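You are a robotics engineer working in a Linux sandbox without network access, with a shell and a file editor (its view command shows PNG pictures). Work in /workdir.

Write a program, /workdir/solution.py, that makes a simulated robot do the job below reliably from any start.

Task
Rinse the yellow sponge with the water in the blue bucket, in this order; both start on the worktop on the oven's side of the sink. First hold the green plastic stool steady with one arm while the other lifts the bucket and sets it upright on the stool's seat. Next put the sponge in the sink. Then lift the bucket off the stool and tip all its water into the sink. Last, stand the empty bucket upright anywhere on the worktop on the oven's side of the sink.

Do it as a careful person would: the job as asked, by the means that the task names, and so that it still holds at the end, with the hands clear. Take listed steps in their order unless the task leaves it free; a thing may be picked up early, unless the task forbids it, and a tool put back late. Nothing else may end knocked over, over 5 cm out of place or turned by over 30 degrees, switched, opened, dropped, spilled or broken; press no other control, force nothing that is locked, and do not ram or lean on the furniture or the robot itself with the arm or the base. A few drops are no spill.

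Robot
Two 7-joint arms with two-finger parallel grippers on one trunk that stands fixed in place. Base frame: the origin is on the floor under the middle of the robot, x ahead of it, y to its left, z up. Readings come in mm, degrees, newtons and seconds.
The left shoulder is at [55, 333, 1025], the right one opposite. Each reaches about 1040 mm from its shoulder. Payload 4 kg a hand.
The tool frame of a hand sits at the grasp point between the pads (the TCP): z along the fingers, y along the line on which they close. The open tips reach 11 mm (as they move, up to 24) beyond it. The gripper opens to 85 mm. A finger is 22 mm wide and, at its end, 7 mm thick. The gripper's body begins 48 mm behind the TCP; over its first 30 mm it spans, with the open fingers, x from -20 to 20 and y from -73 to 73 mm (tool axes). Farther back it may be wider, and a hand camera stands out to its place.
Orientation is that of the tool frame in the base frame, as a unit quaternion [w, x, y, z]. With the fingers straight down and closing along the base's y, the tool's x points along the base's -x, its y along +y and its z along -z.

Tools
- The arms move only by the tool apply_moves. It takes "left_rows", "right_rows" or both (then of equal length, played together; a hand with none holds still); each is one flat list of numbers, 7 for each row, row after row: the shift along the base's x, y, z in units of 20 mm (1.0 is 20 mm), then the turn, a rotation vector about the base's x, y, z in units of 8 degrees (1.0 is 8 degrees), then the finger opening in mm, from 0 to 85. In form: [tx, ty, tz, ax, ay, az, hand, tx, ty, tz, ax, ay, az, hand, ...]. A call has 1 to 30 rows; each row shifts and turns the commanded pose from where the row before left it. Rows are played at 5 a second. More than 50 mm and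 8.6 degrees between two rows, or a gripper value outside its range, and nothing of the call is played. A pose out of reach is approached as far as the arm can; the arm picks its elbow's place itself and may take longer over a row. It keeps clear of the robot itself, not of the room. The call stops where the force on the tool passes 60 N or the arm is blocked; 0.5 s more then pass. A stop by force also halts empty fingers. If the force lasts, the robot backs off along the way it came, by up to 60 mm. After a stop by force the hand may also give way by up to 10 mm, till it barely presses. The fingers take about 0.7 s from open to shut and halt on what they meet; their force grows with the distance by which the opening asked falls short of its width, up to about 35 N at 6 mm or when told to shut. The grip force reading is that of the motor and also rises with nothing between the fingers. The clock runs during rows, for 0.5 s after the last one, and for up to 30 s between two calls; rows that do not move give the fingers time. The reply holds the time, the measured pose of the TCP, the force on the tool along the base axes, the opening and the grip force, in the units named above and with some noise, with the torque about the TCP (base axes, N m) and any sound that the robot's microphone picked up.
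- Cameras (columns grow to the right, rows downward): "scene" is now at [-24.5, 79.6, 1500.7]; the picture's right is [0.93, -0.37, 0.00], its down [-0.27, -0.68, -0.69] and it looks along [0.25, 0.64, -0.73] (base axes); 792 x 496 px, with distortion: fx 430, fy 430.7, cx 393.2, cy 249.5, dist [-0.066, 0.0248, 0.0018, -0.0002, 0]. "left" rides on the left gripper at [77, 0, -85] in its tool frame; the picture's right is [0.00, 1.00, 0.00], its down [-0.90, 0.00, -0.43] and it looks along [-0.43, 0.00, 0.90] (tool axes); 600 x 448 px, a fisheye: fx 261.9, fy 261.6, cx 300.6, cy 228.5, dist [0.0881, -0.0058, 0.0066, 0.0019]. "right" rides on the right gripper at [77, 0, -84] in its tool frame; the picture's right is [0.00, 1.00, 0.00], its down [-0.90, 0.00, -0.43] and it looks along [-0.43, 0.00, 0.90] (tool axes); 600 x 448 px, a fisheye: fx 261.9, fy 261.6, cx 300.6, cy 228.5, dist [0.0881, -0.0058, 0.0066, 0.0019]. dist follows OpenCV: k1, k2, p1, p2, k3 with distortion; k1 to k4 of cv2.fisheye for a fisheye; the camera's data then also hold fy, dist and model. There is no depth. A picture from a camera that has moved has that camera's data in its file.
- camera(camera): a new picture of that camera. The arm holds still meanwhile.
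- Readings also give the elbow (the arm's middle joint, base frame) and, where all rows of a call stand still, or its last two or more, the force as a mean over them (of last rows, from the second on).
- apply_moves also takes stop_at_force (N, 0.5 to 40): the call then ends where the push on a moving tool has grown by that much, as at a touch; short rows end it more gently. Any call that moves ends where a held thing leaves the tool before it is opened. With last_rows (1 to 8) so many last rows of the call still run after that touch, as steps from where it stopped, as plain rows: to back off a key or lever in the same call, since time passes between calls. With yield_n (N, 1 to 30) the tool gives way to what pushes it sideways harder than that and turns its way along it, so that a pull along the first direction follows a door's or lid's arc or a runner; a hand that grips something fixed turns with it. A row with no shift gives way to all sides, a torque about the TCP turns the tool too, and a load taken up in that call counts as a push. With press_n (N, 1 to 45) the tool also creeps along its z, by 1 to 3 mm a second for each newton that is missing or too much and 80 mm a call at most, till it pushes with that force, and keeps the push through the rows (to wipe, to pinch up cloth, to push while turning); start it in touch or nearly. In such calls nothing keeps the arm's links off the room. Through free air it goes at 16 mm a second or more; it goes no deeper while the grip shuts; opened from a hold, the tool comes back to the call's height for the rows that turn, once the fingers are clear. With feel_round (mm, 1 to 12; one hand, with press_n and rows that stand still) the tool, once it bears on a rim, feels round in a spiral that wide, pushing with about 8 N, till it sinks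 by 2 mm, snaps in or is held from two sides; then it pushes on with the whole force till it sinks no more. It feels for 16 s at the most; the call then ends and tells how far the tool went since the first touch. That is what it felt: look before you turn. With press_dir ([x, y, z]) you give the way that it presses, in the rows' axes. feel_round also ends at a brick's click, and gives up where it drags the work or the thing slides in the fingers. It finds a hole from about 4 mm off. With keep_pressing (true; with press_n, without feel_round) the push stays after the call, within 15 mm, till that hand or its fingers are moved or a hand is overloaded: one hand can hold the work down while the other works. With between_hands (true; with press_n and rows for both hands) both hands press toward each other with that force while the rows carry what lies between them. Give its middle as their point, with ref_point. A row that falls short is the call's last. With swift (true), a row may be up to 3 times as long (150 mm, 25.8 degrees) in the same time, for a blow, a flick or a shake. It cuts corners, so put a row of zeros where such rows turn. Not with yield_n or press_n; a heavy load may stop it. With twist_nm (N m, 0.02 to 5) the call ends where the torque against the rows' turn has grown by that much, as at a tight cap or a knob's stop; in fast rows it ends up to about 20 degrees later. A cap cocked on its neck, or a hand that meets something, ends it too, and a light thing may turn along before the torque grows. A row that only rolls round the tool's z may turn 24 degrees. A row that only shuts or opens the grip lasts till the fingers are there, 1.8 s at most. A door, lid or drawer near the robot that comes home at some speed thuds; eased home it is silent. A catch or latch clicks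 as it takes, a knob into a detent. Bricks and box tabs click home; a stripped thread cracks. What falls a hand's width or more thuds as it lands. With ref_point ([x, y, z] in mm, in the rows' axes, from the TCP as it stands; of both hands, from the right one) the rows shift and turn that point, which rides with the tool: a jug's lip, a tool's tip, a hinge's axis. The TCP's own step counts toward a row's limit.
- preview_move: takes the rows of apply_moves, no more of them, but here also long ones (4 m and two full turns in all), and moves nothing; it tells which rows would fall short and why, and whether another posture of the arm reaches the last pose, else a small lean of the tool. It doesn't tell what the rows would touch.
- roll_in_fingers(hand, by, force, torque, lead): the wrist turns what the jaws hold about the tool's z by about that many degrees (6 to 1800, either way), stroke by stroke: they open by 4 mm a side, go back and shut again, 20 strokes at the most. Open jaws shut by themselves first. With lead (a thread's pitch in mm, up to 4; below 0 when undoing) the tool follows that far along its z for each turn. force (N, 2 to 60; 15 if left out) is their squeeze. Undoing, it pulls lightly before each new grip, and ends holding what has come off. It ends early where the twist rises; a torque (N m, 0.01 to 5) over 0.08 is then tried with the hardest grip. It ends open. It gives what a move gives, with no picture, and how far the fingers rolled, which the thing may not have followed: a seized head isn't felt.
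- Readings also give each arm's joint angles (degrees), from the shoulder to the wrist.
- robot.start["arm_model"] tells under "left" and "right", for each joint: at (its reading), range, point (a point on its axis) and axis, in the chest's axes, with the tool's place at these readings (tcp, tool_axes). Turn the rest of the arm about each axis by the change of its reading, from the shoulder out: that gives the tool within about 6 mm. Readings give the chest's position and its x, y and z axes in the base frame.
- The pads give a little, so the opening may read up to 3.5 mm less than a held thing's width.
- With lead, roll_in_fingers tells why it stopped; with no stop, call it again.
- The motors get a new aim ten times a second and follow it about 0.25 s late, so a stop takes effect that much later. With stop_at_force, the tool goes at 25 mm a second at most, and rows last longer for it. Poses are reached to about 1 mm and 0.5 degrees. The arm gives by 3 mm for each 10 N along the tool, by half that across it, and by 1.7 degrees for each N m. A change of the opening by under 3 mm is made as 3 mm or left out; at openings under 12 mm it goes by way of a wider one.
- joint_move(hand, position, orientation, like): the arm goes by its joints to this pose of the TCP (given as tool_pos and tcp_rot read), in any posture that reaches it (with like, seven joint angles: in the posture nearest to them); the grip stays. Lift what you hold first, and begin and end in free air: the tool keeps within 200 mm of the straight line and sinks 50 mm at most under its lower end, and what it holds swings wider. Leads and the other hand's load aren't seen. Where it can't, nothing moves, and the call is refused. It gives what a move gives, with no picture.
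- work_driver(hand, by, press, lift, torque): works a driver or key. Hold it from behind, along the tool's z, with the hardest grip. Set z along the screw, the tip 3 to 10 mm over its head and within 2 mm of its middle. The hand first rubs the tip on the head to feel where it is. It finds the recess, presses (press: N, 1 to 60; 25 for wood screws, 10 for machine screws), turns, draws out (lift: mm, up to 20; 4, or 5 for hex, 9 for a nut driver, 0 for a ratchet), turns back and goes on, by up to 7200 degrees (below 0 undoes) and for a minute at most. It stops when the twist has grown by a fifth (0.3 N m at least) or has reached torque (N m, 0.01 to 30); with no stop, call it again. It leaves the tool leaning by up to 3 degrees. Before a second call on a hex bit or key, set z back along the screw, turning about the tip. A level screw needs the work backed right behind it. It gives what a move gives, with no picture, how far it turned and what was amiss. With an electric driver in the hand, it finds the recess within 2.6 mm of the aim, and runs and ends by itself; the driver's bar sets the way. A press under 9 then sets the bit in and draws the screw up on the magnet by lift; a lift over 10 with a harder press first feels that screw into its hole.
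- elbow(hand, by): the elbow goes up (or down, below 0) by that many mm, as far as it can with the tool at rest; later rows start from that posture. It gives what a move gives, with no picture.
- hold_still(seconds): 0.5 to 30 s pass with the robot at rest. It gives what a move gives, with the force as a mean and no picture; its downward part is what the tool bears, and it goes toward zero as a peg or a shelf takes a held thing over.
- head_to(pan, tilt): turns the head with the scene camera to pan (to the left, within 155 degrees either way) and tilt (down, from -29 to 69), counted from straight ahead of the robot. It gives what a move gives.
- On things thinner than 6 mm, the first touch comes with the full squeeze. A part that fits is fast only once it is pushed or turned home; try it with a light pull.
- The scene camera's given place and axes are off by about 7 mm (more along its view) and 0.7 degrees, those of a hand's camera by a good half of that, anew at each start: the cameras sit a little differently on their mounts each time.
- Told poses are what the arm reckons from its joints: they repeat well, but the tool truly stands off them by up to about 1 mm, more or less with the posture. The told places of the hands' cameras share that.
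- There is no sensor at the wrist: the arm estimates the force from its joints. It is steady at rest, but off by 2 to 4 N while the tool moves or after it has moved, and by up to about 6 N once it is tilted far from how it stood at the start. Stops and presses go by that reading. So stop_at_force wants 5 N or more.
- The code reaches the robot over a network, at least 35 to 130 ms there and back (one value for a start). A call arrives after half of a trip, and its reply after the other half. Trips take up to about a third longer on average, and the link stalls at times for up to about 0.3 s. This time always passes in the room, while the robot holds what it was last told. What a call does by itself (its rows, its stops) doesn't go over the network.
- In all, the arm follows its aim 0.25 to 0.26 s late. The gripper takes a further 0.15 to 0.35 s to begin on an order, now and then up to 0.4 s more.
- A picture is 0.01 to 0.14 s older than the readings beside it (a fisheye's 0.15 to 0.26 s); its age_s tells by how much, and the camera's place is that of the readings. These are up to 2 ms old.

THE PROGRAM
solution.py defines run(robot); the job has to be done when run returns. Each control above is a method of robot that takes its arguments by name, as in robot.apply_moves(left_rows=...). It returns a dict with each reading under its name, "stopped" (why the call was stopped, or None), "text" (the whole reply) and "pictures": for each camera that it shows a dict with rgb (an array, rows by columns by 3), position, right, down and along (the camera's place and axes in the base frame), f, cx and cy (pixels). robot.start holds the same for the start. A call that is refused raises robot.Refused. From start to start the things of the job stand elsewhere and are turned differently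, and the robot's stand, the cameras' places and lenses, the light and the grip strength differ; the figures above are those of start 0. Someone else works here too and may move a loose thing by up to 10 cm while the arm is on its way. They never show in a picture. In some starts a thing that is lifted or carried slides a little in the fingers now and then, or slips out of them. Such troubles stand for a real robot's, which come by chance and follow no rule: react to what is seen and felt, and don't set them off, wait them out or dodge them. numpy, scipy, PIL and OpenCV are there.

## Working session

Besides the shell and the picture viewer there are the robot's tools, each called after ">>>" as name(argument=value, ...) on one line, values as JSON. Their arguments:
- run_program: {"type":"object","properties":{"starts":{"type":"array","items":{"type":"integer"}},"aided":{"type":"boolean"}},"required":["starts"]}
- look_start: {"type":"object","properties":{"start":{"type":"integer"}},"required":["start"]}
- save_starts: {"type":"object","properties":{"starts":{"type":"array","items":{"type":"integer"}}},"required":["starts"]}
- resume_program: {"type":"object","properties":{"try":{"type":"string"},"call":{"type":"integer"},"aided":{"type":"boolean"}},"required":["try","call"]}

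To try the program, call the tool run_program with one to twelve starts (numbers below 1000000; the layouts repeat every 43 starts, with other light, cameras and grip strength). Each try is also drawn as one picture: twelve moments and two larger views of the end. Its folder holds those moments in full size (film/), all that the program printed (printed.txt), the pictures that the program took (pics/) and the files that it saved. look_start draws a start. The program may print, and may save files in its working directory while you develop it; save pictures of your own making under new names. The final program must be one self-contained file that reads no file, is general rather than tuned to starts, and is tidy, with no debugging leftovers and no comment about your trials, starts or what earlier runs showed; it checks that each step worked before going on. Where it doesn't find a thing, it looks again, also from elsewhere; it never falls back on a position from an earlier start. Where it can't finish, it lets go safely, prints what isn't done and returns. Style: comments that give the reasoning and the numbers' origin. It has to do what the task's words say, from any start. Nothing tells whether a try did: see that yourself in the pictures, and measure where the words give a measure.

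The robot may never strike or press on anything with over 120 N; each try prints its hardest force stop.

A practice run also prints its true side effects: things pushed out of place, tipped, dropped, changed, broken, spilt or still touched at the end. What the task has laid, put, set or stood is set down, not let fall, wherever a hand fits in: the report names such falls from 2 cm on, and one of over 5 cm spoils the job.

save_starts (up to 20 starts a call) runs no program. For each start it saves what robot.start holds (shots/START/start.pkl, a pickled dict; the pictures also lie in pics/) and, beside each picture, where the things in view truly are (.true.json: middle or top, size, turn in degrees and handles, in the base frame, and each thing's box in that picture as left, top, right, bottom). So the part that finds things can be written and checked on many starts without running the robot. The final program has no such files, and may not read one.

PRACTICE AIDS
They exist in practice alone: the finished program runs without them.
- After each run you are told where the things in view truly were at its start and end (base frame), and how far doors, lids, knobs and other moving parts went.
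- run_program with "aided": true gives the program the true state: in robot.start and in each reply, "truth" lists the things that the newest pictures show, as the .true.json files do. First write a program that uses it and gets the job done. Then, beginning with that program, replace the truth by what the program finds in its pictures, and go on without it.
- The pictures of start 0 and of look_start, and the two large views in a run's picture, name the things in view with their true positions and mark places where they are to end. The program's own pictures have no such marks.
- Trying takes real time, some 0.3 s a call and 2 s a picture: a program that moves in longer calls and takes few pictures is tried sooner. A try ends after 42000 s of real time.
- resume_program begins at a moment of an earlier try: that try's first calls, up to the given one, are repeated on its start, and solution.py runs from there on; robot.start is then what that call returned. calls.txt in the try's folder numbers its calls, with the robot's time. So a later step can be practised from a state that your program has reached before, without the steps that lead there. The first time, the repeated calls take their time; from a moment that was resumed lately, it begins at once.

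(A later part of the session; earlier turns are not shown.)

```bash
cd /workdir && cat src/20_room.py src/30_search.py
```

```text
# ----------------------------------------------------------------------------
# Shapes of the things, measured in rectified camera pictures. Where they stand
# is found anew in every run.
# ----------------------------------------------------------------------------
WORKTOP_Z, SINK_FLOOR_Z, SEAT_Z = 910.0, 740.0, 450.0
SINK_HALF = np.array([222.0, 176.0])            # the bowl's opening
BUCKET_HEIGHT, RIM_RADIUS, BASE_RADIUS = 265.0, 141.0, 100.0
SEAT_HALF = 143.0
SPONGE_SIZE = np.array([90.0, 60.0, 30.0])


def leg_half_width(z):
    """Half the stool's width over its splayed legs, at height z."""
    return 178 - 0.092 * z


def with_radius(points, radius):
    return np.c_[points, np.full(len(points), float(radius))]


# The bucket as spheres, from the middle of its base. The top ring takes in the bail.
BUCKET_TOP = np.concatenate([with_radius(ring(127, 245, 24), 25), with_radius(ring(72, 195, 10), 60)])
BUCKET_SPHERES = np.concatenate([BUCKET_TOP, [[0, 0, 130, 118]], with_radius(ring(62, 55, 9), 48),
                                 with_radius(ring(88, 12, 16), 15)])


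class Place:
    """A position and a heading on the floor plan."""

    def __init__(self, x, y, yaw=0.0):
        self.origin, self.yaw = np.array([x, y, 0.0]), float(yaw)
        self.axes = rot_z(self.yaw)

    def to_base(self, points):
        return np.asarray(points, float) @ self.axes.T + self.origin

    def to_local(self, points):
        return (points - self.origin) @ self.axes

    def gap(self, other):
        return float(length(self.origin - other.origin))


def boxes(*rows):
    """Rows of (low corner, high corner, rounding radius)."""
    return np.array([[*low, *high, radius] for low, high, radius in rows], float)


ROBOT_BOXES = boxes(
    ((-80, -457, 690), (160, 457, 740), 0),         # mounting plate
    ((0, 0, 0), (0, 0, 640), 90),                   # column
    ((-200, -200, 0), (200, 200, 140), 0),          # its foot
    ((-55, 0, 740), (-55, 0, 1420), 28),            # mast
    ((-45, 0, 1520), (-45, 0, 1540), 100))          # head, at any pan

# The kitchen's frame: origin under the middle of the sink, x to the right along
# the worktop, y towards the wall.
COUNTER_BOXES = boxes(
    ((-963, -299, 0), (-222, 400, 913), 0), ((222, -299, 0), (1240, 400, 913), 0),      # round the sink
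    ((-222, -299, 0), (222, -176, 913), 0), ((-222, 176, 0), (222, 400, 913), 0),
    ((-222, -176, 0), (222, 176, 740), 0), ((-963, -317, 875), (1240, -280, 913), 0),   # its floor, front edge
    ((-800, -332, 330), (-560, -280, 835), 0), ((-60, -332, 540), (60, -280, 740), 0),  # handles
    ((650, -332, 650), (1240, -280, 850), 0))
KITCHEN_BOXES = boxes(
    ((-2500, 298, 0), (2500, 900, 2500), 0), ((1240, -2500, 0), (2000, 900, 2500), 0),  # walls
    ((-2500, -2500, -100), (2500, 900, 0), 0), ((850, -900, 0), (1240, -300, 450), 0),  # floor, bin
    ((-2500, -2500, 0), (2500, -1560, 2500), 0),    # table, chairs and rack across the room
    ((-2000, -520, 0), (-1010, 400, 1310), 0),      # oven with its handles
    ((270, 80, 1350), (1300, 400, 1650), 0), ((340, 130, 1190), (430, 400, 1350), 0),   # shelf, bracket
    ((440, -260, 910), (1240, 400, 980), 0), ((440, 30, 910), (1240, 400, 1180), 0),    # things right of the sink
    ((-963, -30, 910), (-680, 400, 1030), 0), ((-963, -303, 910), (-720, 400, 935), 0),  # bowl, scale
    ((-10, 225, 910), (65, 245, 1050), 22))         # tap body and lever
_arc = np.linspace(0, np.pi, 13)
TAP_SPHERES = with_radius(np.concatenate([
    vec(0, 235, np.arange(1060, 1160, 25)), vec(0, 140 + 95 * np.cos(_arc), 1160 + 95 * np.sin(_arc)),
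    [[0, 45, 1142]]]), 18)
STOOL_BOXES = boxes(((-128, -128, 350), (128, 128, 432), 18), ((-145, -145, 200), (145, 145, 330), 15),
                    ((-165, -165, 0), (165, 165, 190), 15))
ANY_STOOL = boxes(((-2000, -2000, 0), (2000, 2000, SEAT_Z), 0))
ANY_BUCKET = boxes(((-800, -370, WORKTOP_Z), (-230, 290, WORKTOP_Z + BUCKET_HEIGHT), 0))
ORIGIN = Place(0, 0)


class Solid:
    """An obstacle: rounded boxes and spheres in the frame of a Place."""

    def __init__(self, place, box_rows=(), spheres=None):
        self.place, self.boxes, self.spheres = place, np.float32(box_rows), spheres

    def distance(self, points):
        p = self.place.to_local(points).reshape(-1, 3).astype(np.float32)
        best = np.full(len(p), 1e4, np.float32)
        x, y, z = np.ascontiguousarray(p.T)
        for x0, y0, z0, x1, y1, z1, radius in self.boxes:
            d2 = (x - x.clip(x0, x1)) ** 2 + (y - y.clip(y0, y1)) ** 2 + (z - z.clip(z0, z1)) ** 2
            np.minimum(best, np.sqrt(d2) - radius, out=best)
        if self.spheres is not None:
            c, r = np.float32(self.spheres[:, :3]), np.float32(self.spheres[:, 3:])
            d2 = (c * c).sum(1)[:, None] - 2 * c @ p.T + (p * p).sum(1)
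            np.minimum(best, (np.sqrt(np.abs(d2)) - r).min(0), out=best)
        return best.reshape(points.shape[:-1])


def arm_base(arm):
    x, y, z = arm.shoulder
    return Solid(ORIGIN, boxes(((x, y, 740), (x, y, z - 40), 50), ((x, y, z), (x, y, z), 66)))


def arm_solid(arm, q, opening):
    if q is None:
        return arm_base(arm)
    centres, radii = arm.spheres(q, opening)
    return Solid(ORIGIN, arm_base(arm).boxes, np.c_[centres, radii])


def standing_bucket(place, z):
    rows = [with_radius(ring(126, z + 240, 30), 28), with_radius(ring(70, z + 205, 10), 62),
            with_radius(ring(60, z + 150, 12), 68), with_radius(ring(55, z + 55, 10), 55)]
    return Solid(place, spheres=np.concatenate(rows))


@dataclass
class Scene:
    """What is known of the room, and how the arms stand. A thing not yet found is None."""
    q: dict
    opening: dict
    kitchen: Place = None
    stool: Place = None
    sponge: Place = None        # its heading runs along its length
    bucket: Place = None        # its heading points at the resting bail
    bucket_z: float = WORKTOP_Z
    sponge_z: float = WORKTOP_Z
    reserved: np.ndarray = None     # spheres round space that is to be kept free

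    def with_arm(self, arm, q, opening=85):
        """A copy in which the arm stands otherwise, or with q None is out of the way."""
        return replace(self, q={**self.q, arm.name: q}, opening={**self.opening, arm.name: opening})

    def robot_spheres(self):
        """Both arms with their stands and the plate, to blank them out of pictures."""
        rows = [with_radius(vec(*lattice((-30, 40, 110), np.arange(-410, 411, 41)).T, 715), 58)]
        for name, arm in ARMS.items():
            rows.append(np.column_stack(arm.spheres(self.q[name], self.opening[name])))
            rows.append(with_radius(arm.shoulder - np.arange(0, 280, 40)[:, None] * UP, 60))
        return np.concatenate(rows)

    def solids(self, arm):
        """Everything that this arm could hit, by name."""
        other = other_arm(arm)
        solids = {"robot": Solid(ORIGIN, ROBOT_BOXES), "counter": Solid(self.kitchen, COUNTER_BOXES),
                  "kitchen": Solid(self.kitchen, KITCHEN_BOXES, TAP_SPHERES),
                  "arm": arm_solid(other, self.q[other.name], self.opening[other.name])}
        # Till a thing is found, all the space where it might stand counts as taken.
        solids["stool"] = Solid(self.stool, STOOL_BOXES) if self.stool else Solid(ORIGIN, ANY_STOOL)
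        solids["bucket"] = (standing_bucket(self.bucket, self.bucket_z) if self.bucket
                            else Solid(self.kitchen, ANY_BUCKET))
        if self.reserved is not None:
            solids["reserved"] = Solid(ORIGIN, spheres=self.reserved)
        return solids


class Mover:
    """One arm, with what it holds, among obstacles: tells how much room a posture has.

    load: spheres in the tool frame. without: solids left out. near: solids that the fingers
    may touch, each with the mm by which the rest of the hand may come closer than to others.
    level: the direction in the tool frame that has to keep pointing up.
    """
    MM_PER_RADIAN = 5 / DEG             # a joint 6 degrees from its end counts like 30 mm of room
    LEVEL_SLACK = 15 * DEG              # which leaves the load 8 degrees of sway at 35 mm of room

    def __init__(self, scene, arm, opening, load=None, without=(), near=None, level=None):
        self.arm, self.opening, self.load, self.near, self.level = arm, opening, load, near or {}, level
        self.solids = {name: solid for name, solid in scene.solids(arm).items() if name not in without}
        self.base = arm_base(arm)

    def room(self, q):
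        flat = q.reshape(-1, 7)
        parts = [self._room(flat[i:i + 400]) for i in range(0, len(flat), 400)]
        return np.concatenate(parts or [[]]).reshape(q.shape[:-1])

    def spheres(self, q):
        centres, radii = self.arm.spheres(q, self.opening)
        if self.load is None:
            return centres, radii
        # Heights are known much better than places, so a load may pass 15 mm lower.
        p, R = self.arm.pose(q)
        load = p[..., None, :] + self.load[:, :3] @ inverse(R) + 15 * UP
        return np.concatenate([centres, load], -2), np.r_[radii, self.load[:, 3]]

    def swept(self, path):
        """Spheres round the space that the arm and its load take at these postures."""
        centres, radii = self.spheres(np.array(path))
        return np.c_[centres.reshape(-1, 3), np.tile(radii, len(path))]

    def _room(self, q):
        centres, radii = self.spheres(q)
        room = joint_room(q) * self.MM_PER_RADIAN
        if self.level is not None:
            sway = np.arccos(np.clip(self.arm.pose(q)[1][:, 2] @ self.level, -1, 1))
            room = np.minimum(room, (self.LEVEL_SLACK - sway) * self.MM_PER_RADIAN)
        for name, solid in self.solids.items():
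            gaps = solid.distance(centres) - radii
            if name in self.near:
                gaps[:, HAND_PART] += self.near[name]
                gaps[:, FINGER_PART] = np.inf
            room = np.minimum(room, gaps.min(1))
        room = np.minimum(room, (self.base.distance(centres[:, 6:]) - radii[6:]).min(1))
        # The hand against its own upper arm, and the load against the forearm too.
        for own, first in ((slice(0, 5), HAND_PART.start + 1), (slice(5, 11), FINGER_PART.stop)):
            if first < len(radii):
                gaps = length(centres[:, own, None] - centres[:, None, first:]) - radii[own, None] - radii[first:]
                room = np.minimum(room, gaps.min((1, 2)))
        return room

    def levelled(self, q):
        """The postures with the wrist bent so that the load hangs as it should."""
        if self.level is None:
            return q
        R = self.arm.pose(q)[1]
        up = apply(R, self.level)
        back = unit(np.cross(up, UP)) * np.arccos(np.clip(up[..., 2:], -1, 1))
        return self.arm.with_tool_axes(q, Rotation.from_rotvec(back).as_matrix() @ R)


# ----------------------------------------------------------------------------
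# Searching: strokes (short runs of tool poses) and routes (ways between them).
# ----------------------------------------------------------------------------
PLENTY = 40.0       # mm of room that covers the errors of sight (15) and of the spheres (10) well
RANDOM = np.random.default_rng(0)
LEVERS = np.array([800, 800, 500, 550, 300, 350, 200.0])    # mm that the hand sweeps for a radian of each joint

Stroke = namedtuple("Stroke", "score room q p R")


def between(x, low, high):
    return low + (high - low) * x


def either(x):
    return np.where(x < 0.5, -1.0, 1.0)


def sweep(a, b):
    """About how far the arm moves between two postures, in mm."""
    return length((a - b) * LEVERS)


def find_strokes(shape, dims, movers, wrist_flip=None, samples=1500, rounds=3, plenty=PLENTY):
    """The best unlike strokes of a family, best first, by a shrinking random search.

    shape maps rows of dims numbers in 0..1 to (positions, axes, cost), with a pose for each
    mover. Four more numbers choose the posture. The score is the room, up to plenty, less the cost.
    """
    arm = movers[0].arm

    def evaluate(x, floor):
        p, R, cost = shape(x[:, :dims])
        swivel = between(x[:, -4:-3], -2.2, 2.2) + between(x[:, -3:-2], -0.3, 0.3) * np.linspace(0, 1, len(movers))
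        flip = either(x[:, -1:]) if wrist_flip is None else wrist_flip
        q = arm.solve(p, R, swivel, either(x[:, -2:-1]), flip)
        # Reach to spare leaves room for corrections; a jump between poses betrays a singularity.
        spare = UPPER_ARM + FOREARM - length(p - HAND * R[..., 2] - arm.shoulder).max(1)
        jump = np.abs(np.diff(q, axis=1)).max((1, 2), initial=0)
        room = np.minimum(joint_room(q).min(1), 50 * DEG - jump) * Mover.MM_PER_RADIAN
        room = np.minimum(np.minimum(room, 3 * spare), plenty)
        cost = cost + 2 * np.abs(swivel[:, 0]) + 3 * np.abs(swivel[:, -1] - swivel[:, 0])
        alive = np.argsort(cost - room)[:len(x) // 3]
        for k, mover in enumerate(movers):
            alive = alive[(room - cost)[alive] > floor]
            room[alive] = np.minimum(room[alive], mover.room(q[alive, k]))
        return [a[alive] for a in (x, room - cost, room, q, p, R)]

    pool = evaluate(RANDOM.random((samples, dims + 4)), -150)
    for k in range(rounds + 1):
        best = unlike(pool[3][:, 0], pool[1], 12)
        pool = [a[best] for a in pool]
        if k == rounds or not best or pool[1][0] < -120 * 0.6 ** k:
            break
        parents = pool[0][RANDOM.integers(len(best), size=samples // 4)]
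        x = np.clip(parents + RANDOM.normal(size=parents.shape) * max(0.05 * 0.6 ** k, 0.004), 0, 1)
        pool = [np.concatenate(pair) for pair in zip(pool, evaluate(x, pool[1][-1] - 1))]
    return [Stroke(*row) for row in zip(*pool[1:]) if row[1] > 0]


def unlike(postures, scores, count):
    """Indices of the best postures that lie well apart."""
    left, chosen = np.argsort(-scores), []
    while len(left) and len(chosen) < count:
        chosen.append(left[0])
        left = left[sweep(postures[left], postures[left[0]]) > 300]
    return chosen


class Router:
    """Ways in joint space between two postures: two random trees, then short cuts."""
    STEP, GRAIN = 260.0, 22.0       # mm of sweep: a tree's edge, and the spacing of the checks

    def __init__(self, mover, start, goal, need):
        self.mover, self.ends, self.need = mover, np.array([start, goal]), need
        self.end_room = mover.room(self.ends)

    def passes(self, q):
        """Close to a cramped end, less room will do."""
        eased = self.end_room - 3 + 0.04 * np.maximum(sweep(q[..., None, :], self.ends) - 60, 0)
        return self.mover.room(q) >= np.minimum(self.need, eased.min(-1))

    def clear(self, a, b):
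        steps = int(np.max(sweep(a, b)) / self.GRAIN) + 2
        return self.passes(np.linspace(a, b, steps)[1:]).all(0)

    def find(self, rounds):
        if self.clear(*self.ends):
            return list(self.ends)
        trees = [(end[None], np.array([-1])) for end in self.ends]
        for k in range(2 * rounds):
            (nodes, parents), others = trees[k % 2], trees[1 - k % 2][0]
            aims = np.concatenate([others[-4:], self._samples(nodes, 20)])
            nearest = sweep(aims[:, None], nodes).argmin(1)
            a = nodes[nearest]
            part = np.minimum(1, self.STEP * RANDOM.uniform(0.3, 1, len(a)) / np.maximum(sweep(a, aims), 1))
            b = self.mover.levelled(a + (aims - a) * part[:, None])
            good = np.flatnonzero((sweep(a, b) < 1.5 * self.STEP) & self.passes(b))
            if len(good):
                good = good[self.clear(a[good], b[good])]
            if not len(good):
                continue
            trees[k % 2] = np.concatenate([nodes, b[good]]), np.r_[parents, nearest[good]]
            gaps = sweep(b[good, None], others)
            mine, theirs = np.unravel_index(gaps.argmin(), gaps.shape)
            bridge = self._bridge(b[good[mine]], others[theirs])
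            if bridge is not None:
                path = self._branch(trees[k % 2], len(nodes) + mine)[::-1] + bridge
                path += self._branch(trees[1 - k % 2], theirs)
                return self._shortened(path[::-1] if k % 2 else path)
        return None

    def _samples(self, nodes, count):
        """A third each: anywhere, about the straight way, and about the tree."""
        n = count // 3
        anywhere = RANDOM.uniform(Q_LOW, Q_HIGH, (n, 7))
        along = between(RANDOM.random((n, 1)), *self.ends) + RANDOM.normal(0, 0.6, (n, 7))
        about = nodes[RANDOM.integers(len(nodes), size=n)] + RANDOM.normal(0, 0.3, (n, 7))
        return np.concatenate([anywhere, along, about])

    def _bridge(self, a, b):
        """The postures between a and b on a straight, levelled way, or None if it is blocked."""
        way = np.linspace(a, b, int(sweep(a, b) / self.STEP) + 2)
        if len(way) > 2:
            way[1:-1] = self.mover.levelled(way[1:-1])
        if sweep(way[1:], way[:-1]).max() < 2 * self.STEP and self.passes(way).all() \
                and self.clear(way[:-1], way[1:]).all():
            return list(way[1:-1])
        return None

    @staticmethod
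    def _branch(tree, index):
        path = []
        while index >= 0:
            path.append(tree[0][index])
            index = tree[1][index]
        return path

    def _shortened(self, path):
        for _ in range(40):
            i, j = np.sort(RANDOM.choice(len(path), 2, replace=False))
            bridge = self._bridge(path[i], path[j]) if j > i + 1 else None
            if bridge is not None:
                path = path[:i + 1] + bridge + path[j:]
        kept = [0]
        while kept[-1] < len(path) - 1:
            i = kept[-1]
            kept.append(next(j for j in range(len(path) - 1, i, -1) if j == i + 1 or self.clear(path[i], path[j])))
        return [path[i] for i in kept]


def find_route(mover, start, goal, needs=(35, 20), known=None, rounds=60):
    """Postures from start to goal with as much of the needed room as can be had, or None.

    known: a route found earlier from close by.
    """
    if known is not None:
        path = np.array([start, *known[1:]])
        if Router(mover, start, goal, 18).clear(path[:-1], path[1:]).all():
            return list(path)
    for need in needs:
        path = Router(mover, start, goal, need).find(rounds)
        if path:
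            return path
    return None
```

```bash
cd /workdir && cat src/40_plans.py
```

```text
# ----------------------------------------------------------------------------
# Plans for the steps of the job.
# ----------------------------------------------------------------------------
def stack_poses(poses):
    """A list of (positions, axes), one for each stage, as two arrays with the stages on axis 1."""
    count = max(len(np.atleast_2d(p)) for p, _ in poses)
    return (np.stack([np.broadcast_to(p, (count, 3)) for p, _ in poses], 1),
            np.stack([np.broadcast_to(R, (count, 3, 3)) for _, R in poses], 1))


Chain = namedtuple("Chain", "score arm grip strokes joins")


def find_chains(scene, arm, grips, families, joins, good=28):
    """Ways to do a stroke of each family with one grip, best first.

    joins: the stage of each stroke at which it joins the carrying. The search ends early once
    a few chains score as good.
    """
    chains = []
    for grip in grips:
        for wrist_flip in (1, -1):
            found = [((), 0.0)]
            for k, family in enumerate(families):
                strokes = family(scene, arm, grip, wrist_flip)[:6]
                found = [(chain + (s,), way + (sweep(chain[-1].q[joins[k - 1]], s.q[joins[k]]) if k else 0))
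                         for chain, way in found for s in strokes]
                if not found:
                    break
            scored = [Chain(0.7 * min(s.score for s in chain) + 0.3 * np.mean([s.score for s in chain])
                            - 0.003 * way - grip.cost, arm, grip, chain, joins) for chain, way in found]
            chains += best_first(scored)[:3]
        if sum(chain.score > good for chain in chains) >= 4:
            break
    return best_first(chains)


def best_first(options):
    return sorted(options, key=lambda option: -option.score)


def nearest_arms(point):
    return sorted(ARMS.values(), key=lambda arm: length(arm.shoulder - point))


def carry_routes(scene, chain):
    """The routes from each stroke of the chain to the next, or None."""
    mover, routes = chain.grip.carrier(scene, chain.arm), []
    stops = [stroke.q[join] for stroke, join in zip(chain.strokes, chain.joins)]
    for start, goal in zip(stops, stops[1:]):
        routes.append(find_route(mover, start, goal))
        if routes[-1] is None:
            return None
    return routes


# --- Holding the stool -------------------------------------------------------
def leg_grips(scene, arm):
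    """Strokes that take a leg between the jaws, one finger through the side of the stool."""
    def shape(x):
        leg = np.minimum(x[:, 0] * 8, 7.9).astype(int)
        face, side = rot_z(scene.stool.yaw + leg // 2 * np.pi / 2), leg % 2 * 2 - 1
        height, pitch = between(x[:, 1], 265, 305), between(x[:, 2], 20, 62) * DEG
        half = leg_half_width(height)
        p = scene.stool.origin + apply(face, vec(half - 10, side * (half - 24), height))
        R = axes_from(apply(face, vec(-np.cos(pitch), 0, -np.sin(pitch))), either(x[:, 3:4]) * UP)
        return (*stack_poses([(p - 110 * R[..., 2], R), (p - 50 * R[..., 2], R), (p, R)]), 0.0)

    free, close = Mover(scene, arm, 85), Mover(scene, arm, 85, near={"stool": 20})
    return find_strokes(shape, 4, [free, close, close], samples=6000, rounds=4)


def seat_presses(scene, arm):
    """Strokes that put the shut fingertips on the seat's margin, clear of the bucket to come."""
    def shape(x):
        along = (x[:, 0] * 4 % 1 * 2 - 1) * (SEAT_HALF - 22)
        side = rot_z(scene.stool.yaw + np.floor(x[:, 0] * 4) * np.pi / 2)
        tip = scene.stool.origin + apply(side, vec(SEAT_HALF - 22, along, SEAT_Z + 5))
        heading, pitch = between(x[:, 1], -4, 4), between(x[:, 2], 20, 80) * DEG
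        z = vec(np.cos(heading) * np.cos(pitch), np.sin(heading) * np.cos(pitch), -np.sin(pitch))
        R = axes_from(z, UP) @ rot_z(between(x[:, 3], -4, 4))
        p = tip - 20 * z
        return (*stack_poses([(p + 30 * UP - 15 * z, R), (p, R)]), 0.05 * (SEAT_HALF - np.abs(along)))

    mover = Mover(scene, arm, 0, near={"stool": 15})
    return find_strokes(shape, 4, [mover, mover], samples=30000, rounds=8)


# --- The bucket --------------------------------------------------------------
CARRY_TILT = 30 * DEG
CARRY_SAG = 6 * DEG         # what the jaws give under the hanging bucket: from 0 to 10 degrees
FAR_FOOT = np.array([2 - BASE_RADIUS, 0, 0])
FAR_LIP = np.array([-RIM_RADIUS, 0, BUCKET_HEIGHT])


class RimGrip:
    """A pinch on the bucket's wall, 30 mm under the rim.

    The bucket's frame has its origin in the middle of the base and x towards the pinch. Upright,
    a full bucket (13 N at 135 mm) would pry the jaws open. So it is rolled up on the far edge of
    its foot and carried tilted by CARRY_TILT, nearly as it hangs; the water runs only from 70
    degrees on. The hand may lean along the rim, and flip turns it by half a turn.
    """
    WALL = unit([-0.12, 0, -1])

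    def __init__(self, lean, flip):
        self.cost = 6 * lean if lean > 0 else -12 * lean      # the other way the camera comes down beside the rim
        self.point = vec(133.5, 0, 235 + max(lean / DEG - 33, 0) / 2)     # past 33 degrees the palm would meet the rim
        self.axes = axes_from(self.WALL, np.array([0.0, flip, 0])) @ rot_y(lean)
        self.level = apply(rot_y(CARRY_TILT), UP) @ self.axes

    def tool(self, point, at, heading, tilt, sag=0.0):
        """The tool pose that brings this point of the bucket to at; the bucket tilts by sag more than the tool."""
        return (at + apply(rot_z(heading) @ rot_y(-tilt - sag), self.point - point),
                rot_z(heading) @ rot_y(-tilt) @ self.axes)

    def load(self, spheres=BUCKET_SPHERES, sag=0.0):
        return np.c_[(spheres[:, :3] - self.point) @ rot_y(sag) @ self.axes, spheres[:, 3]]

    def poses(self, base, heading, sag=0.0):
        """Over the rim, pinching, half rolled, rolled, lifted."""
        foot = base + apply(rot_z(heading), FAR_FOOT)
        p, R = self.tool(FAR_FOOT, foot, heading, 0.0)
        return stack_poses([(p - 85 * apply(rot_z(heading), self.WALL), R), (p, R),
                            self.tool(FAR_FOOT, foot, heading, CARRY_TILT / 2, sag / 2),
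                            self.tool(FAR_FOOT, foot, heading, CARRY_TILT, sag),
                            self.tool(FAR_FOOT, foot + (52 - sag / DEG) * UP, heading, CARRY_TILT, sag)])

    def movers(self, scene, arm):
        """Those that go with poses(); what the bucket stands on touches only its lower part."""
        bare = Mover(scene, arm, 60, without=["bucket"])
        rolling = Mover(scene, arm, 15, self.load(BUCKET_TOP), without=["bucket"])
        return [bare, Mover(scene, arm, 60, self.load(BUCKET_TOP), without=["bucket"]), rolling, rolling,
                self.carrier(scene, arm)]

    def standing(self, p, R):
        """Where the bucket stands upright if the tool is at this pose; the heading points at the pinch."""
        B = R @ inverse(self.axes)
        return Place(*(p - B @ self.point)[:2], np.arctan2(B[1, 0], B[0, 0]))

    def carrier(self, scene, arm):
        return Mover(scene, arm, 15, self.load(sag=CARRY_SAG), without=["bucket"], level=self.level)


RIM_GRIPS = [RimGrip(lean * DEG, flip) for lean in (0, 18, 33, 45, -18) for flip in (1, -1)]


def rim_cost(from_bail):
    """The bare half of the rim holds best. The bail's grip lies within 17 degrees and its lugs at 90;
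    between them the jaws would take in the wire too, and let the bucket slide when that swings."""
    return np.interp(np.abs(wrap(from_bail)) / DEG, [20, 30, 68, 78, 102, 114, 128], [90, 35, 35, 70, 70, 10, 0])


def bucket_lifts(scene, arm, grip, wrist_flip):
    def shape(x):
        heading = x[:, 0] * 2 * np.pi
        return (*grip.poses(scene.bucket.origin + scene.bucket_z * UP, heading), rim_cost(heading - scene.bucket.yaw))

    return find_strokes(shape, 1, grip.movers(scene, arm), wrist_flip)


def seat_landings(scene, arm, grip, wrist_flip):
    """The bucket goes on the middle of the seat, or up to 70 mm off it where the robot is in the way."""
    def shape(x):
        heading = x[:, 0] * 2 * np.pi
        shift = apply(rot_z(x[:, 1] * 2 * np.pi), vec(70 * x[:, 2] ** 2, 0, 0))
        foot = shift + apply(rot_z(heading - scene.stool.yaw), FAR_FOOT)
        cost = 0.25 * length(shift) + 0.3 * np.maximum(np.abs(foot).max(1) - (SEAT_HALF - 40), 0)
        return (*grip.poses(scene.stool.to_base(shift) + SEAT_Z * UP, heading, CARRY_SAG), cost)

    return find_strokes(shape, 3, grip.movers(scene, arm), wrist_flip, rounds=4)


def worktop_landings(scene, arm, grip, wrist_flip):
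    """On the bare stretch between the sink's flange and the things at the oven's end."""
    def shape(x):
        spot = vec(between(x[:, 1], -500, -420), between(x[:, 2], -160, 40), WORKTOP_Z)
        return (*grip.poses(scene.kitchen.to_base(spot), x[:, 0] * 2 * np.pi, CARRY_SAG), 0.0)

    return find_strokes(shape, 3, grip.movers(scene, arm), wrist_flip)


# The pour, stage by stage: the tool's tilt, the part of it that the weight of the water takes
# back by prying the jaws, and the TCP's height that keeps the bucket 25 mm off the worktop.
POUR_TILTS = np.array([30, 48, 64, 78, 92, 106]) * DEG
POUR_SAGS = np.array([0, 0, 8, 13, 11, 0]) * DEG
POUR_HEIGHTS = WORKTOP_Z + np.array([352, 360, 358, 350, 328, 310.0])
POUR_DRY = np.array([1, 0.5, 0, 0, 0, 0])     # how far a stage may hang back: no water runs yet
THROW = 35.0        # mm that the stream flies forward on its way down


def pours(scene, arm, grip, wrist_flip, onto=None):
    """Pours whose stream falls well inside the sink, and on the point onto if there is one.

    The lip stays over one point while the water runs; the bucket may swing round it to spare reach.
    """
    def shape(x):
        lip = scene.kitchen.to_base(vec(*((2 * x[:, 1:3] - 1) * (SINK_HALF - 45)).T, 0))[:, None]
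        swing = between(x[:, 3:4], -80, 80) * DEG
        heading = x[:, :1] * 2 * np.pi + swing * np.linspace(-0.6, 0.4, len(POUR_TILTS))
        back = unit((arm.shoulder - lip) * [1, 1, 0]) * (200 * x[:, 4:5] * POUR_DRY)[..., None]
        p = grip.tool(FAR_LIP, lip + back, heading, POUR_TILTS - POUR_SAGS)[0]
        p[..., 2] = POUR_HEIGHTS
        forward = -rot_z(heading[:, POUR_DRY == 0])[..., 0]
        ends = scene.kitchen.to_local(np.stack([lip - 25 * forward, lip + (THROW + 60) * forward]))
        inside = (SINK_HALF - np.abs(ends[..., :2])).min((0, 2, 3))
        cost = 0.1 * np.maximum(100 - inside, 0) + 2 * np.maximum(50 - inside, 0) + 3 * np.abs(swing[:, 0])
        if onto is not None:
            cost = cost + 0.2 * np.maximum(length((lip[:, 0] + THROW * forward[:, 1] - onto)[:, :2]) - 10, 0)
        return p, grip.tool(FAR_LIP, lip, heading, POUR_TILTS)[1], cost

    movers = [Mover(scene, arm, 15, np.concatenate([grip.load(), grip.load(sag=-1.6 * sag)]) if sag else grip.load(),
                    without=["bucket"]) for sag in POUR_SAGS]
    return find_strokes(shape, 5, movers, wrist_flip, samples=3000, rounds=5)


def stream_point(grip, pour):
    """Where the water of this pour meets the sink's floor."""
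    B = pour.R[-1] @ inverse(grip.axes)
    point = pour.p[-1] + B @ (FAR_LIP - grip.point) + THROW * unit(B[:, 2] * [1, 1, 0])
    return vec(point[0], point[1], SINK_FLOOR_Z)


def stool_chains(scene, arm):
    return find_chains(scene, arm, RIM_GRIPS, [bucket_lifts, seat_landings], [-1, -1])


Hold = namedtuple("Hold", "score arm stroke pressing chain")


def stool_holds(scene):
    """Ways to hold the stool that leave the other arm a way to bring the bucket, best first.

    A grip on a leg holds it in all directions, so it counts for more than a press on the seat.
    """
    holds = []
    for carrier in nearest_arms(scene.bucket.origin + WORKTOP_Z * UP):
        holder = other_arm(carrier)
        alone = scene.with_arm(holder, None).with_arm(carrier, None)
        for chain in stool_chains(alone, carrier)[:6]:
            landing = chain.strokes[1]
            kept_free = replace(alone, bucket=chain.grip.standing(landing.p[1], landing.R[1]), bucket_z=SEAT_Z,
                                reserved=chain.grip.carrier(alone, carrier).swept(landing.q[1:]))
            for family, bonus in ((leg_grips, 25), (seat_presses, 0)):
                for stroke in family(kept_free, holder)[:2]:
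                    if carry_routes(alone.with_arm(holder, stroke.q[-1]), chain):
                        score = min(stroke.score, 25) + bonus * min(stroke.room / 15, 1) + 0.5 * chain.score
                        holds.append(Hold(score, holder, stroke, family is seat_presses, chain))
                if holds and best_first(holds)[0].score > 55:
                    return best_first(holds)
    return best_first(holds)


def either_arm(scene, point, search, enough=15):
    """The options of the arm nearer to the point, and of the other too if those are poor."""
    options = []
    for arm in nearest_arms(point):
        options = best_first(options + search(scene.with_arm(other_arm(arm), None), arm))
        if options and options[0].score > enough:
            break
    return options


def pour_chains(scene, onto=None):
    """Ways to lift the bucket, pour it and stand it on the worktop, best first."""
    families = [bucket_lifts, lambda *args: pours(*args, onto), worktop_landings]
    return either_arm(scene, (scene.bucket.origin + scene.kitchen.origin) / 2,
                      lambda alone, arm: find_chains(alone, arm, RIM_GRIPS, families, [-1, 0, -1], good=22))


# --- The sponge --------------------------------------------------------------
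TOOL_DOWN = np.diag([-1.0, 1.0, -1.0])


class SpongeGrip:
    """A grip across the sponge's width, the hand leaning towards one of its ends.

    inset: how far from the middle, towards that end, the fingers take it. The lowest edge of
    the fingertips, which reach 21 mm past the TCP and are 22 mm wide, stays 5 mm over the top.
    """
    OPENING = 80

    def __init__(self, lean, inset):
        self.cost = 6 * lean ** 2 + 0.15 * abs(inset)
        self.axes = TOOL_DOWN @ rot_y(lean)
        self.point = vec(inset, 0, 5 + 21 * np.cos(lean) + 11 * abs(np.sin(lean)))

    def tool(self, base, heading, tilt):
        """The tool pose for the sponge on base; a tilt stands it on the edge of one end."""
        S = rot_z(heading) @ rot_y(tilt)
        raised = base + SPONGE_SIZE[0] / 2 * np.abs(np.sin(tilt))[..., None] * UP
        return raised + apply(S, self.point), S @ self.axes

    def carrier(self, scene, arm):
        corners = np.array([[x, y, 15] for x in (-30, 0, 30) for y in (-14, 14)])
        return Mover(scene, arm, 50, with_radius((corners - self.point) @ self.axes, 20))


SPONGE_GRIPS = [SpongeGrip(lean * DEG, inset) for lean, inset in
                ((0, 0), (22, 0), (-22, 0), (38, 0), (22, 20), (-22, -20), (40, 20), (54, 10), (66, 20))]


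def sponge_picks(scene, arm, grip, wrist_flip):
    """The light sponge turns into line between the jaws, so these may come a little askew."""
    def shape(x):
        skew = 15 * DEG * (2 * x[:, 1] - 1) ** 3
        along = scene.sponge.yaw + (x[:, 0] < 0.5) * np.pi
        p, R = grip.tool(scene.sponge.origin + WORKTOP_Z * UP, along, 0 * along)
        R = rot_z(skew) @ R
        return (*stack_poses([(p + 60 * UP - 30 * R[..., 2], R), (p, R), (p + 70 * UP, R)]), 60 * np.abs(skew))

    free, close = Mover(scene, arm, grip.OPENING), Mover(scene, arm, grip.OPENING, near={"counter": 22})
    return [s for s in find_strokes(shape, 2, [free, close, free], wrist_flip, samples=900) if s.room > 12]


def sponge_landings(scene, arm, grip, wrist_flip, aim):
    """Strokes that lay the sponge on the sink's floor, close to aim."""
    def shape(x):
        base = scene.kitchen.to_base(vec(*((2 * x[:, :2] - 1) * (SINK_HALF - 65)).T, SINK_FLOOR_Z))
        tilt = 22 * DEG * (2 * x[:, 3] - 1) ** 3
        p, R = grip.tool(base, x[:, 2] * 2 * np.pi, tilt)
        rise = (WORKTOP_Z - SINK_FLOOR_Z + 45) * UP - 100 * x[:, 4:5] * R[..., 2] * [1, 1, 0]
        cost = 0.15 * np.maximum(length(base - aim) - 10, 0) + 30 * np.abs(tilt)
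        return (*stack_poses([(p + rise, R), (p + rise / 2, R), (p, R)]), cost)

    free = grip.carrier(scene, arm)
    close = Mover(scene, arm, grip.OPENING, near={"counter": 12})
    return find_strokes(shape, 5, [free, free, close], wrist_flip, samples=3000, rounds=4)


def sponge_chains(scene, aim):
    families = [sponge_picks, lambda *args: sponge_landings(*args, aim)]
    return either_arm(scene, (scene.sponge.origin + aim) / 2,
                      lambda alone, arm: find_chains(alone, arm, SPONGE_GRIPS, families, [-1, 0]))


Drag = namedtuple("Drag", "score arm stroke")


def sponge_drags(scene):
    """Ways to draw the sponge with the fingertips from the wall or from the edge of reach.

    They bear on its nearer half, so that it also swings into line with the pull.
    """
    def search(alone, arm):
        def shape(x):
            start = scene.sponge.to_base(vec(between(x[:, 0], -25, 25), 0, WORKTOP_Z + SPONGE_SIZE[2]))
            end = scene.kitchen.to_base(vec(between(x[:, 1], -600, -350), between(x[:, 2], -120, 150), start[0, 2]))
            heading, pitch = between(x[:, 3], -4, 4), between(x[:, 4], 20, 85) * DEG
            z = vec(np.cos(heading) * np.cos(pitch), np.sin(heading) * np.cos(pitch), -np.sin(pitch))
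            R = axes_from(z, either(x[:, 5:6]) * UP)
            to_tcp = (11 * np.cos(pitch))[:, None] * UP - 24 * z
            gain = length(start - arm.shoulder) - length(end - arm.shoulder)
            leading = np.sum((start - scene.sponge.origin) * unit(end - start), 1)
            cost = 0.2 * np.abs(length(end - start) - 130) + 0.1 * (130 - gain) - 0.3 * leading - 6 * pitch
            return (*stack_poses([(start + to_tcp + 45 * UP, R), (start + to_tcp, R),
                                  (end + to_tcp, R), (end + to_tcp + 60 * UP, R)]), cost)

        mover = Mover(alone, arm, 0, near={"counter": 22})
        return [Drag(s.score, arm, s) for s in find_strokes(shape, 6, [mover] * 4, samples=15000, rounds=5)]

    return either_arm(scene, scene.sponge.origin, search)


# --- Looking, and making way -------------------------------------------------
CAMERA_PLACE = np.array([77.0, 0, -85])     # in the tool frame


def viewpoints(scene, arm, name, target):
    """Postures in which the hand's camera looks down on a thing, the best first.

    The part of its picture that is free of fingers lies about 13 degrees off the tool's z; from
    270 mm on, the bucket's rim fits into it.
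    """
    others = [solid for key, solid in scene.solids(arm).items() if key != name]

    def shape(x):
        heading, elevation = x[:, 0] * 2 * np.pi, between(x[:, 1], 25, 88) * DEG
        out = vec(np.cos(heading) * np.cos(elevation), np.sin(heading) * np.cos(elevation), np.sin(elevation))
        R = axes_from(-out, UP) @ rot_z(x[:, 2] * 2 * np.pi) @ rot_y(between(x[:, 4], 8, 18) * DEG)
        sight = out * between(x[:, 3:4], 270, 480)
        line = target + np.array([0.4, 0.6, 0.8])[:, None, None] * sight
        hidden = np.maximum(70 - np.min([solid.distance(line) for solid in others], (0, 1)), 0)
        cost = 25 * (np.pi / 2 - elevation) + 0.4 * hidden + 8 * x[:, 3]
        return (target + sight - apply(R, CAMERA_PLACE))[:, None], R[:, None], cost

    strokes = find_strokes(shape, 5, [Mover(scene, arm, 85)], samples=6000, rounds=2, plenty=55)
    return [s.q[0] for s in sorted(strokes, key=lambda s: 0.005 * sweep(s.q[0], scene.q[arm.name]) - s.score)]


def resting_postures(scene, arm):
    """Postures with plenty of room all round, those nearest to the present one first."""
    now, mover = scene.q[arm.name], Mover(scene, arm, scene.opening[arm.name])
    spread = RANDOM.uniform(0.1, 1.5, (4000, 1)) * [1, 0.6, 0.6, 0.6, 0.3, 0.6, 0.2]
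    q = np.clip(now + RANDOM.normal(size=spread.shape) * spread, Q_LOW + 15 * DEG, Q_HIGH - 15 * DEG)
    score = np.minimum(mover.room(q), 70) - 0.008 * sweep(q, now)
    return list(q[unlike(q, score, 6)])
```

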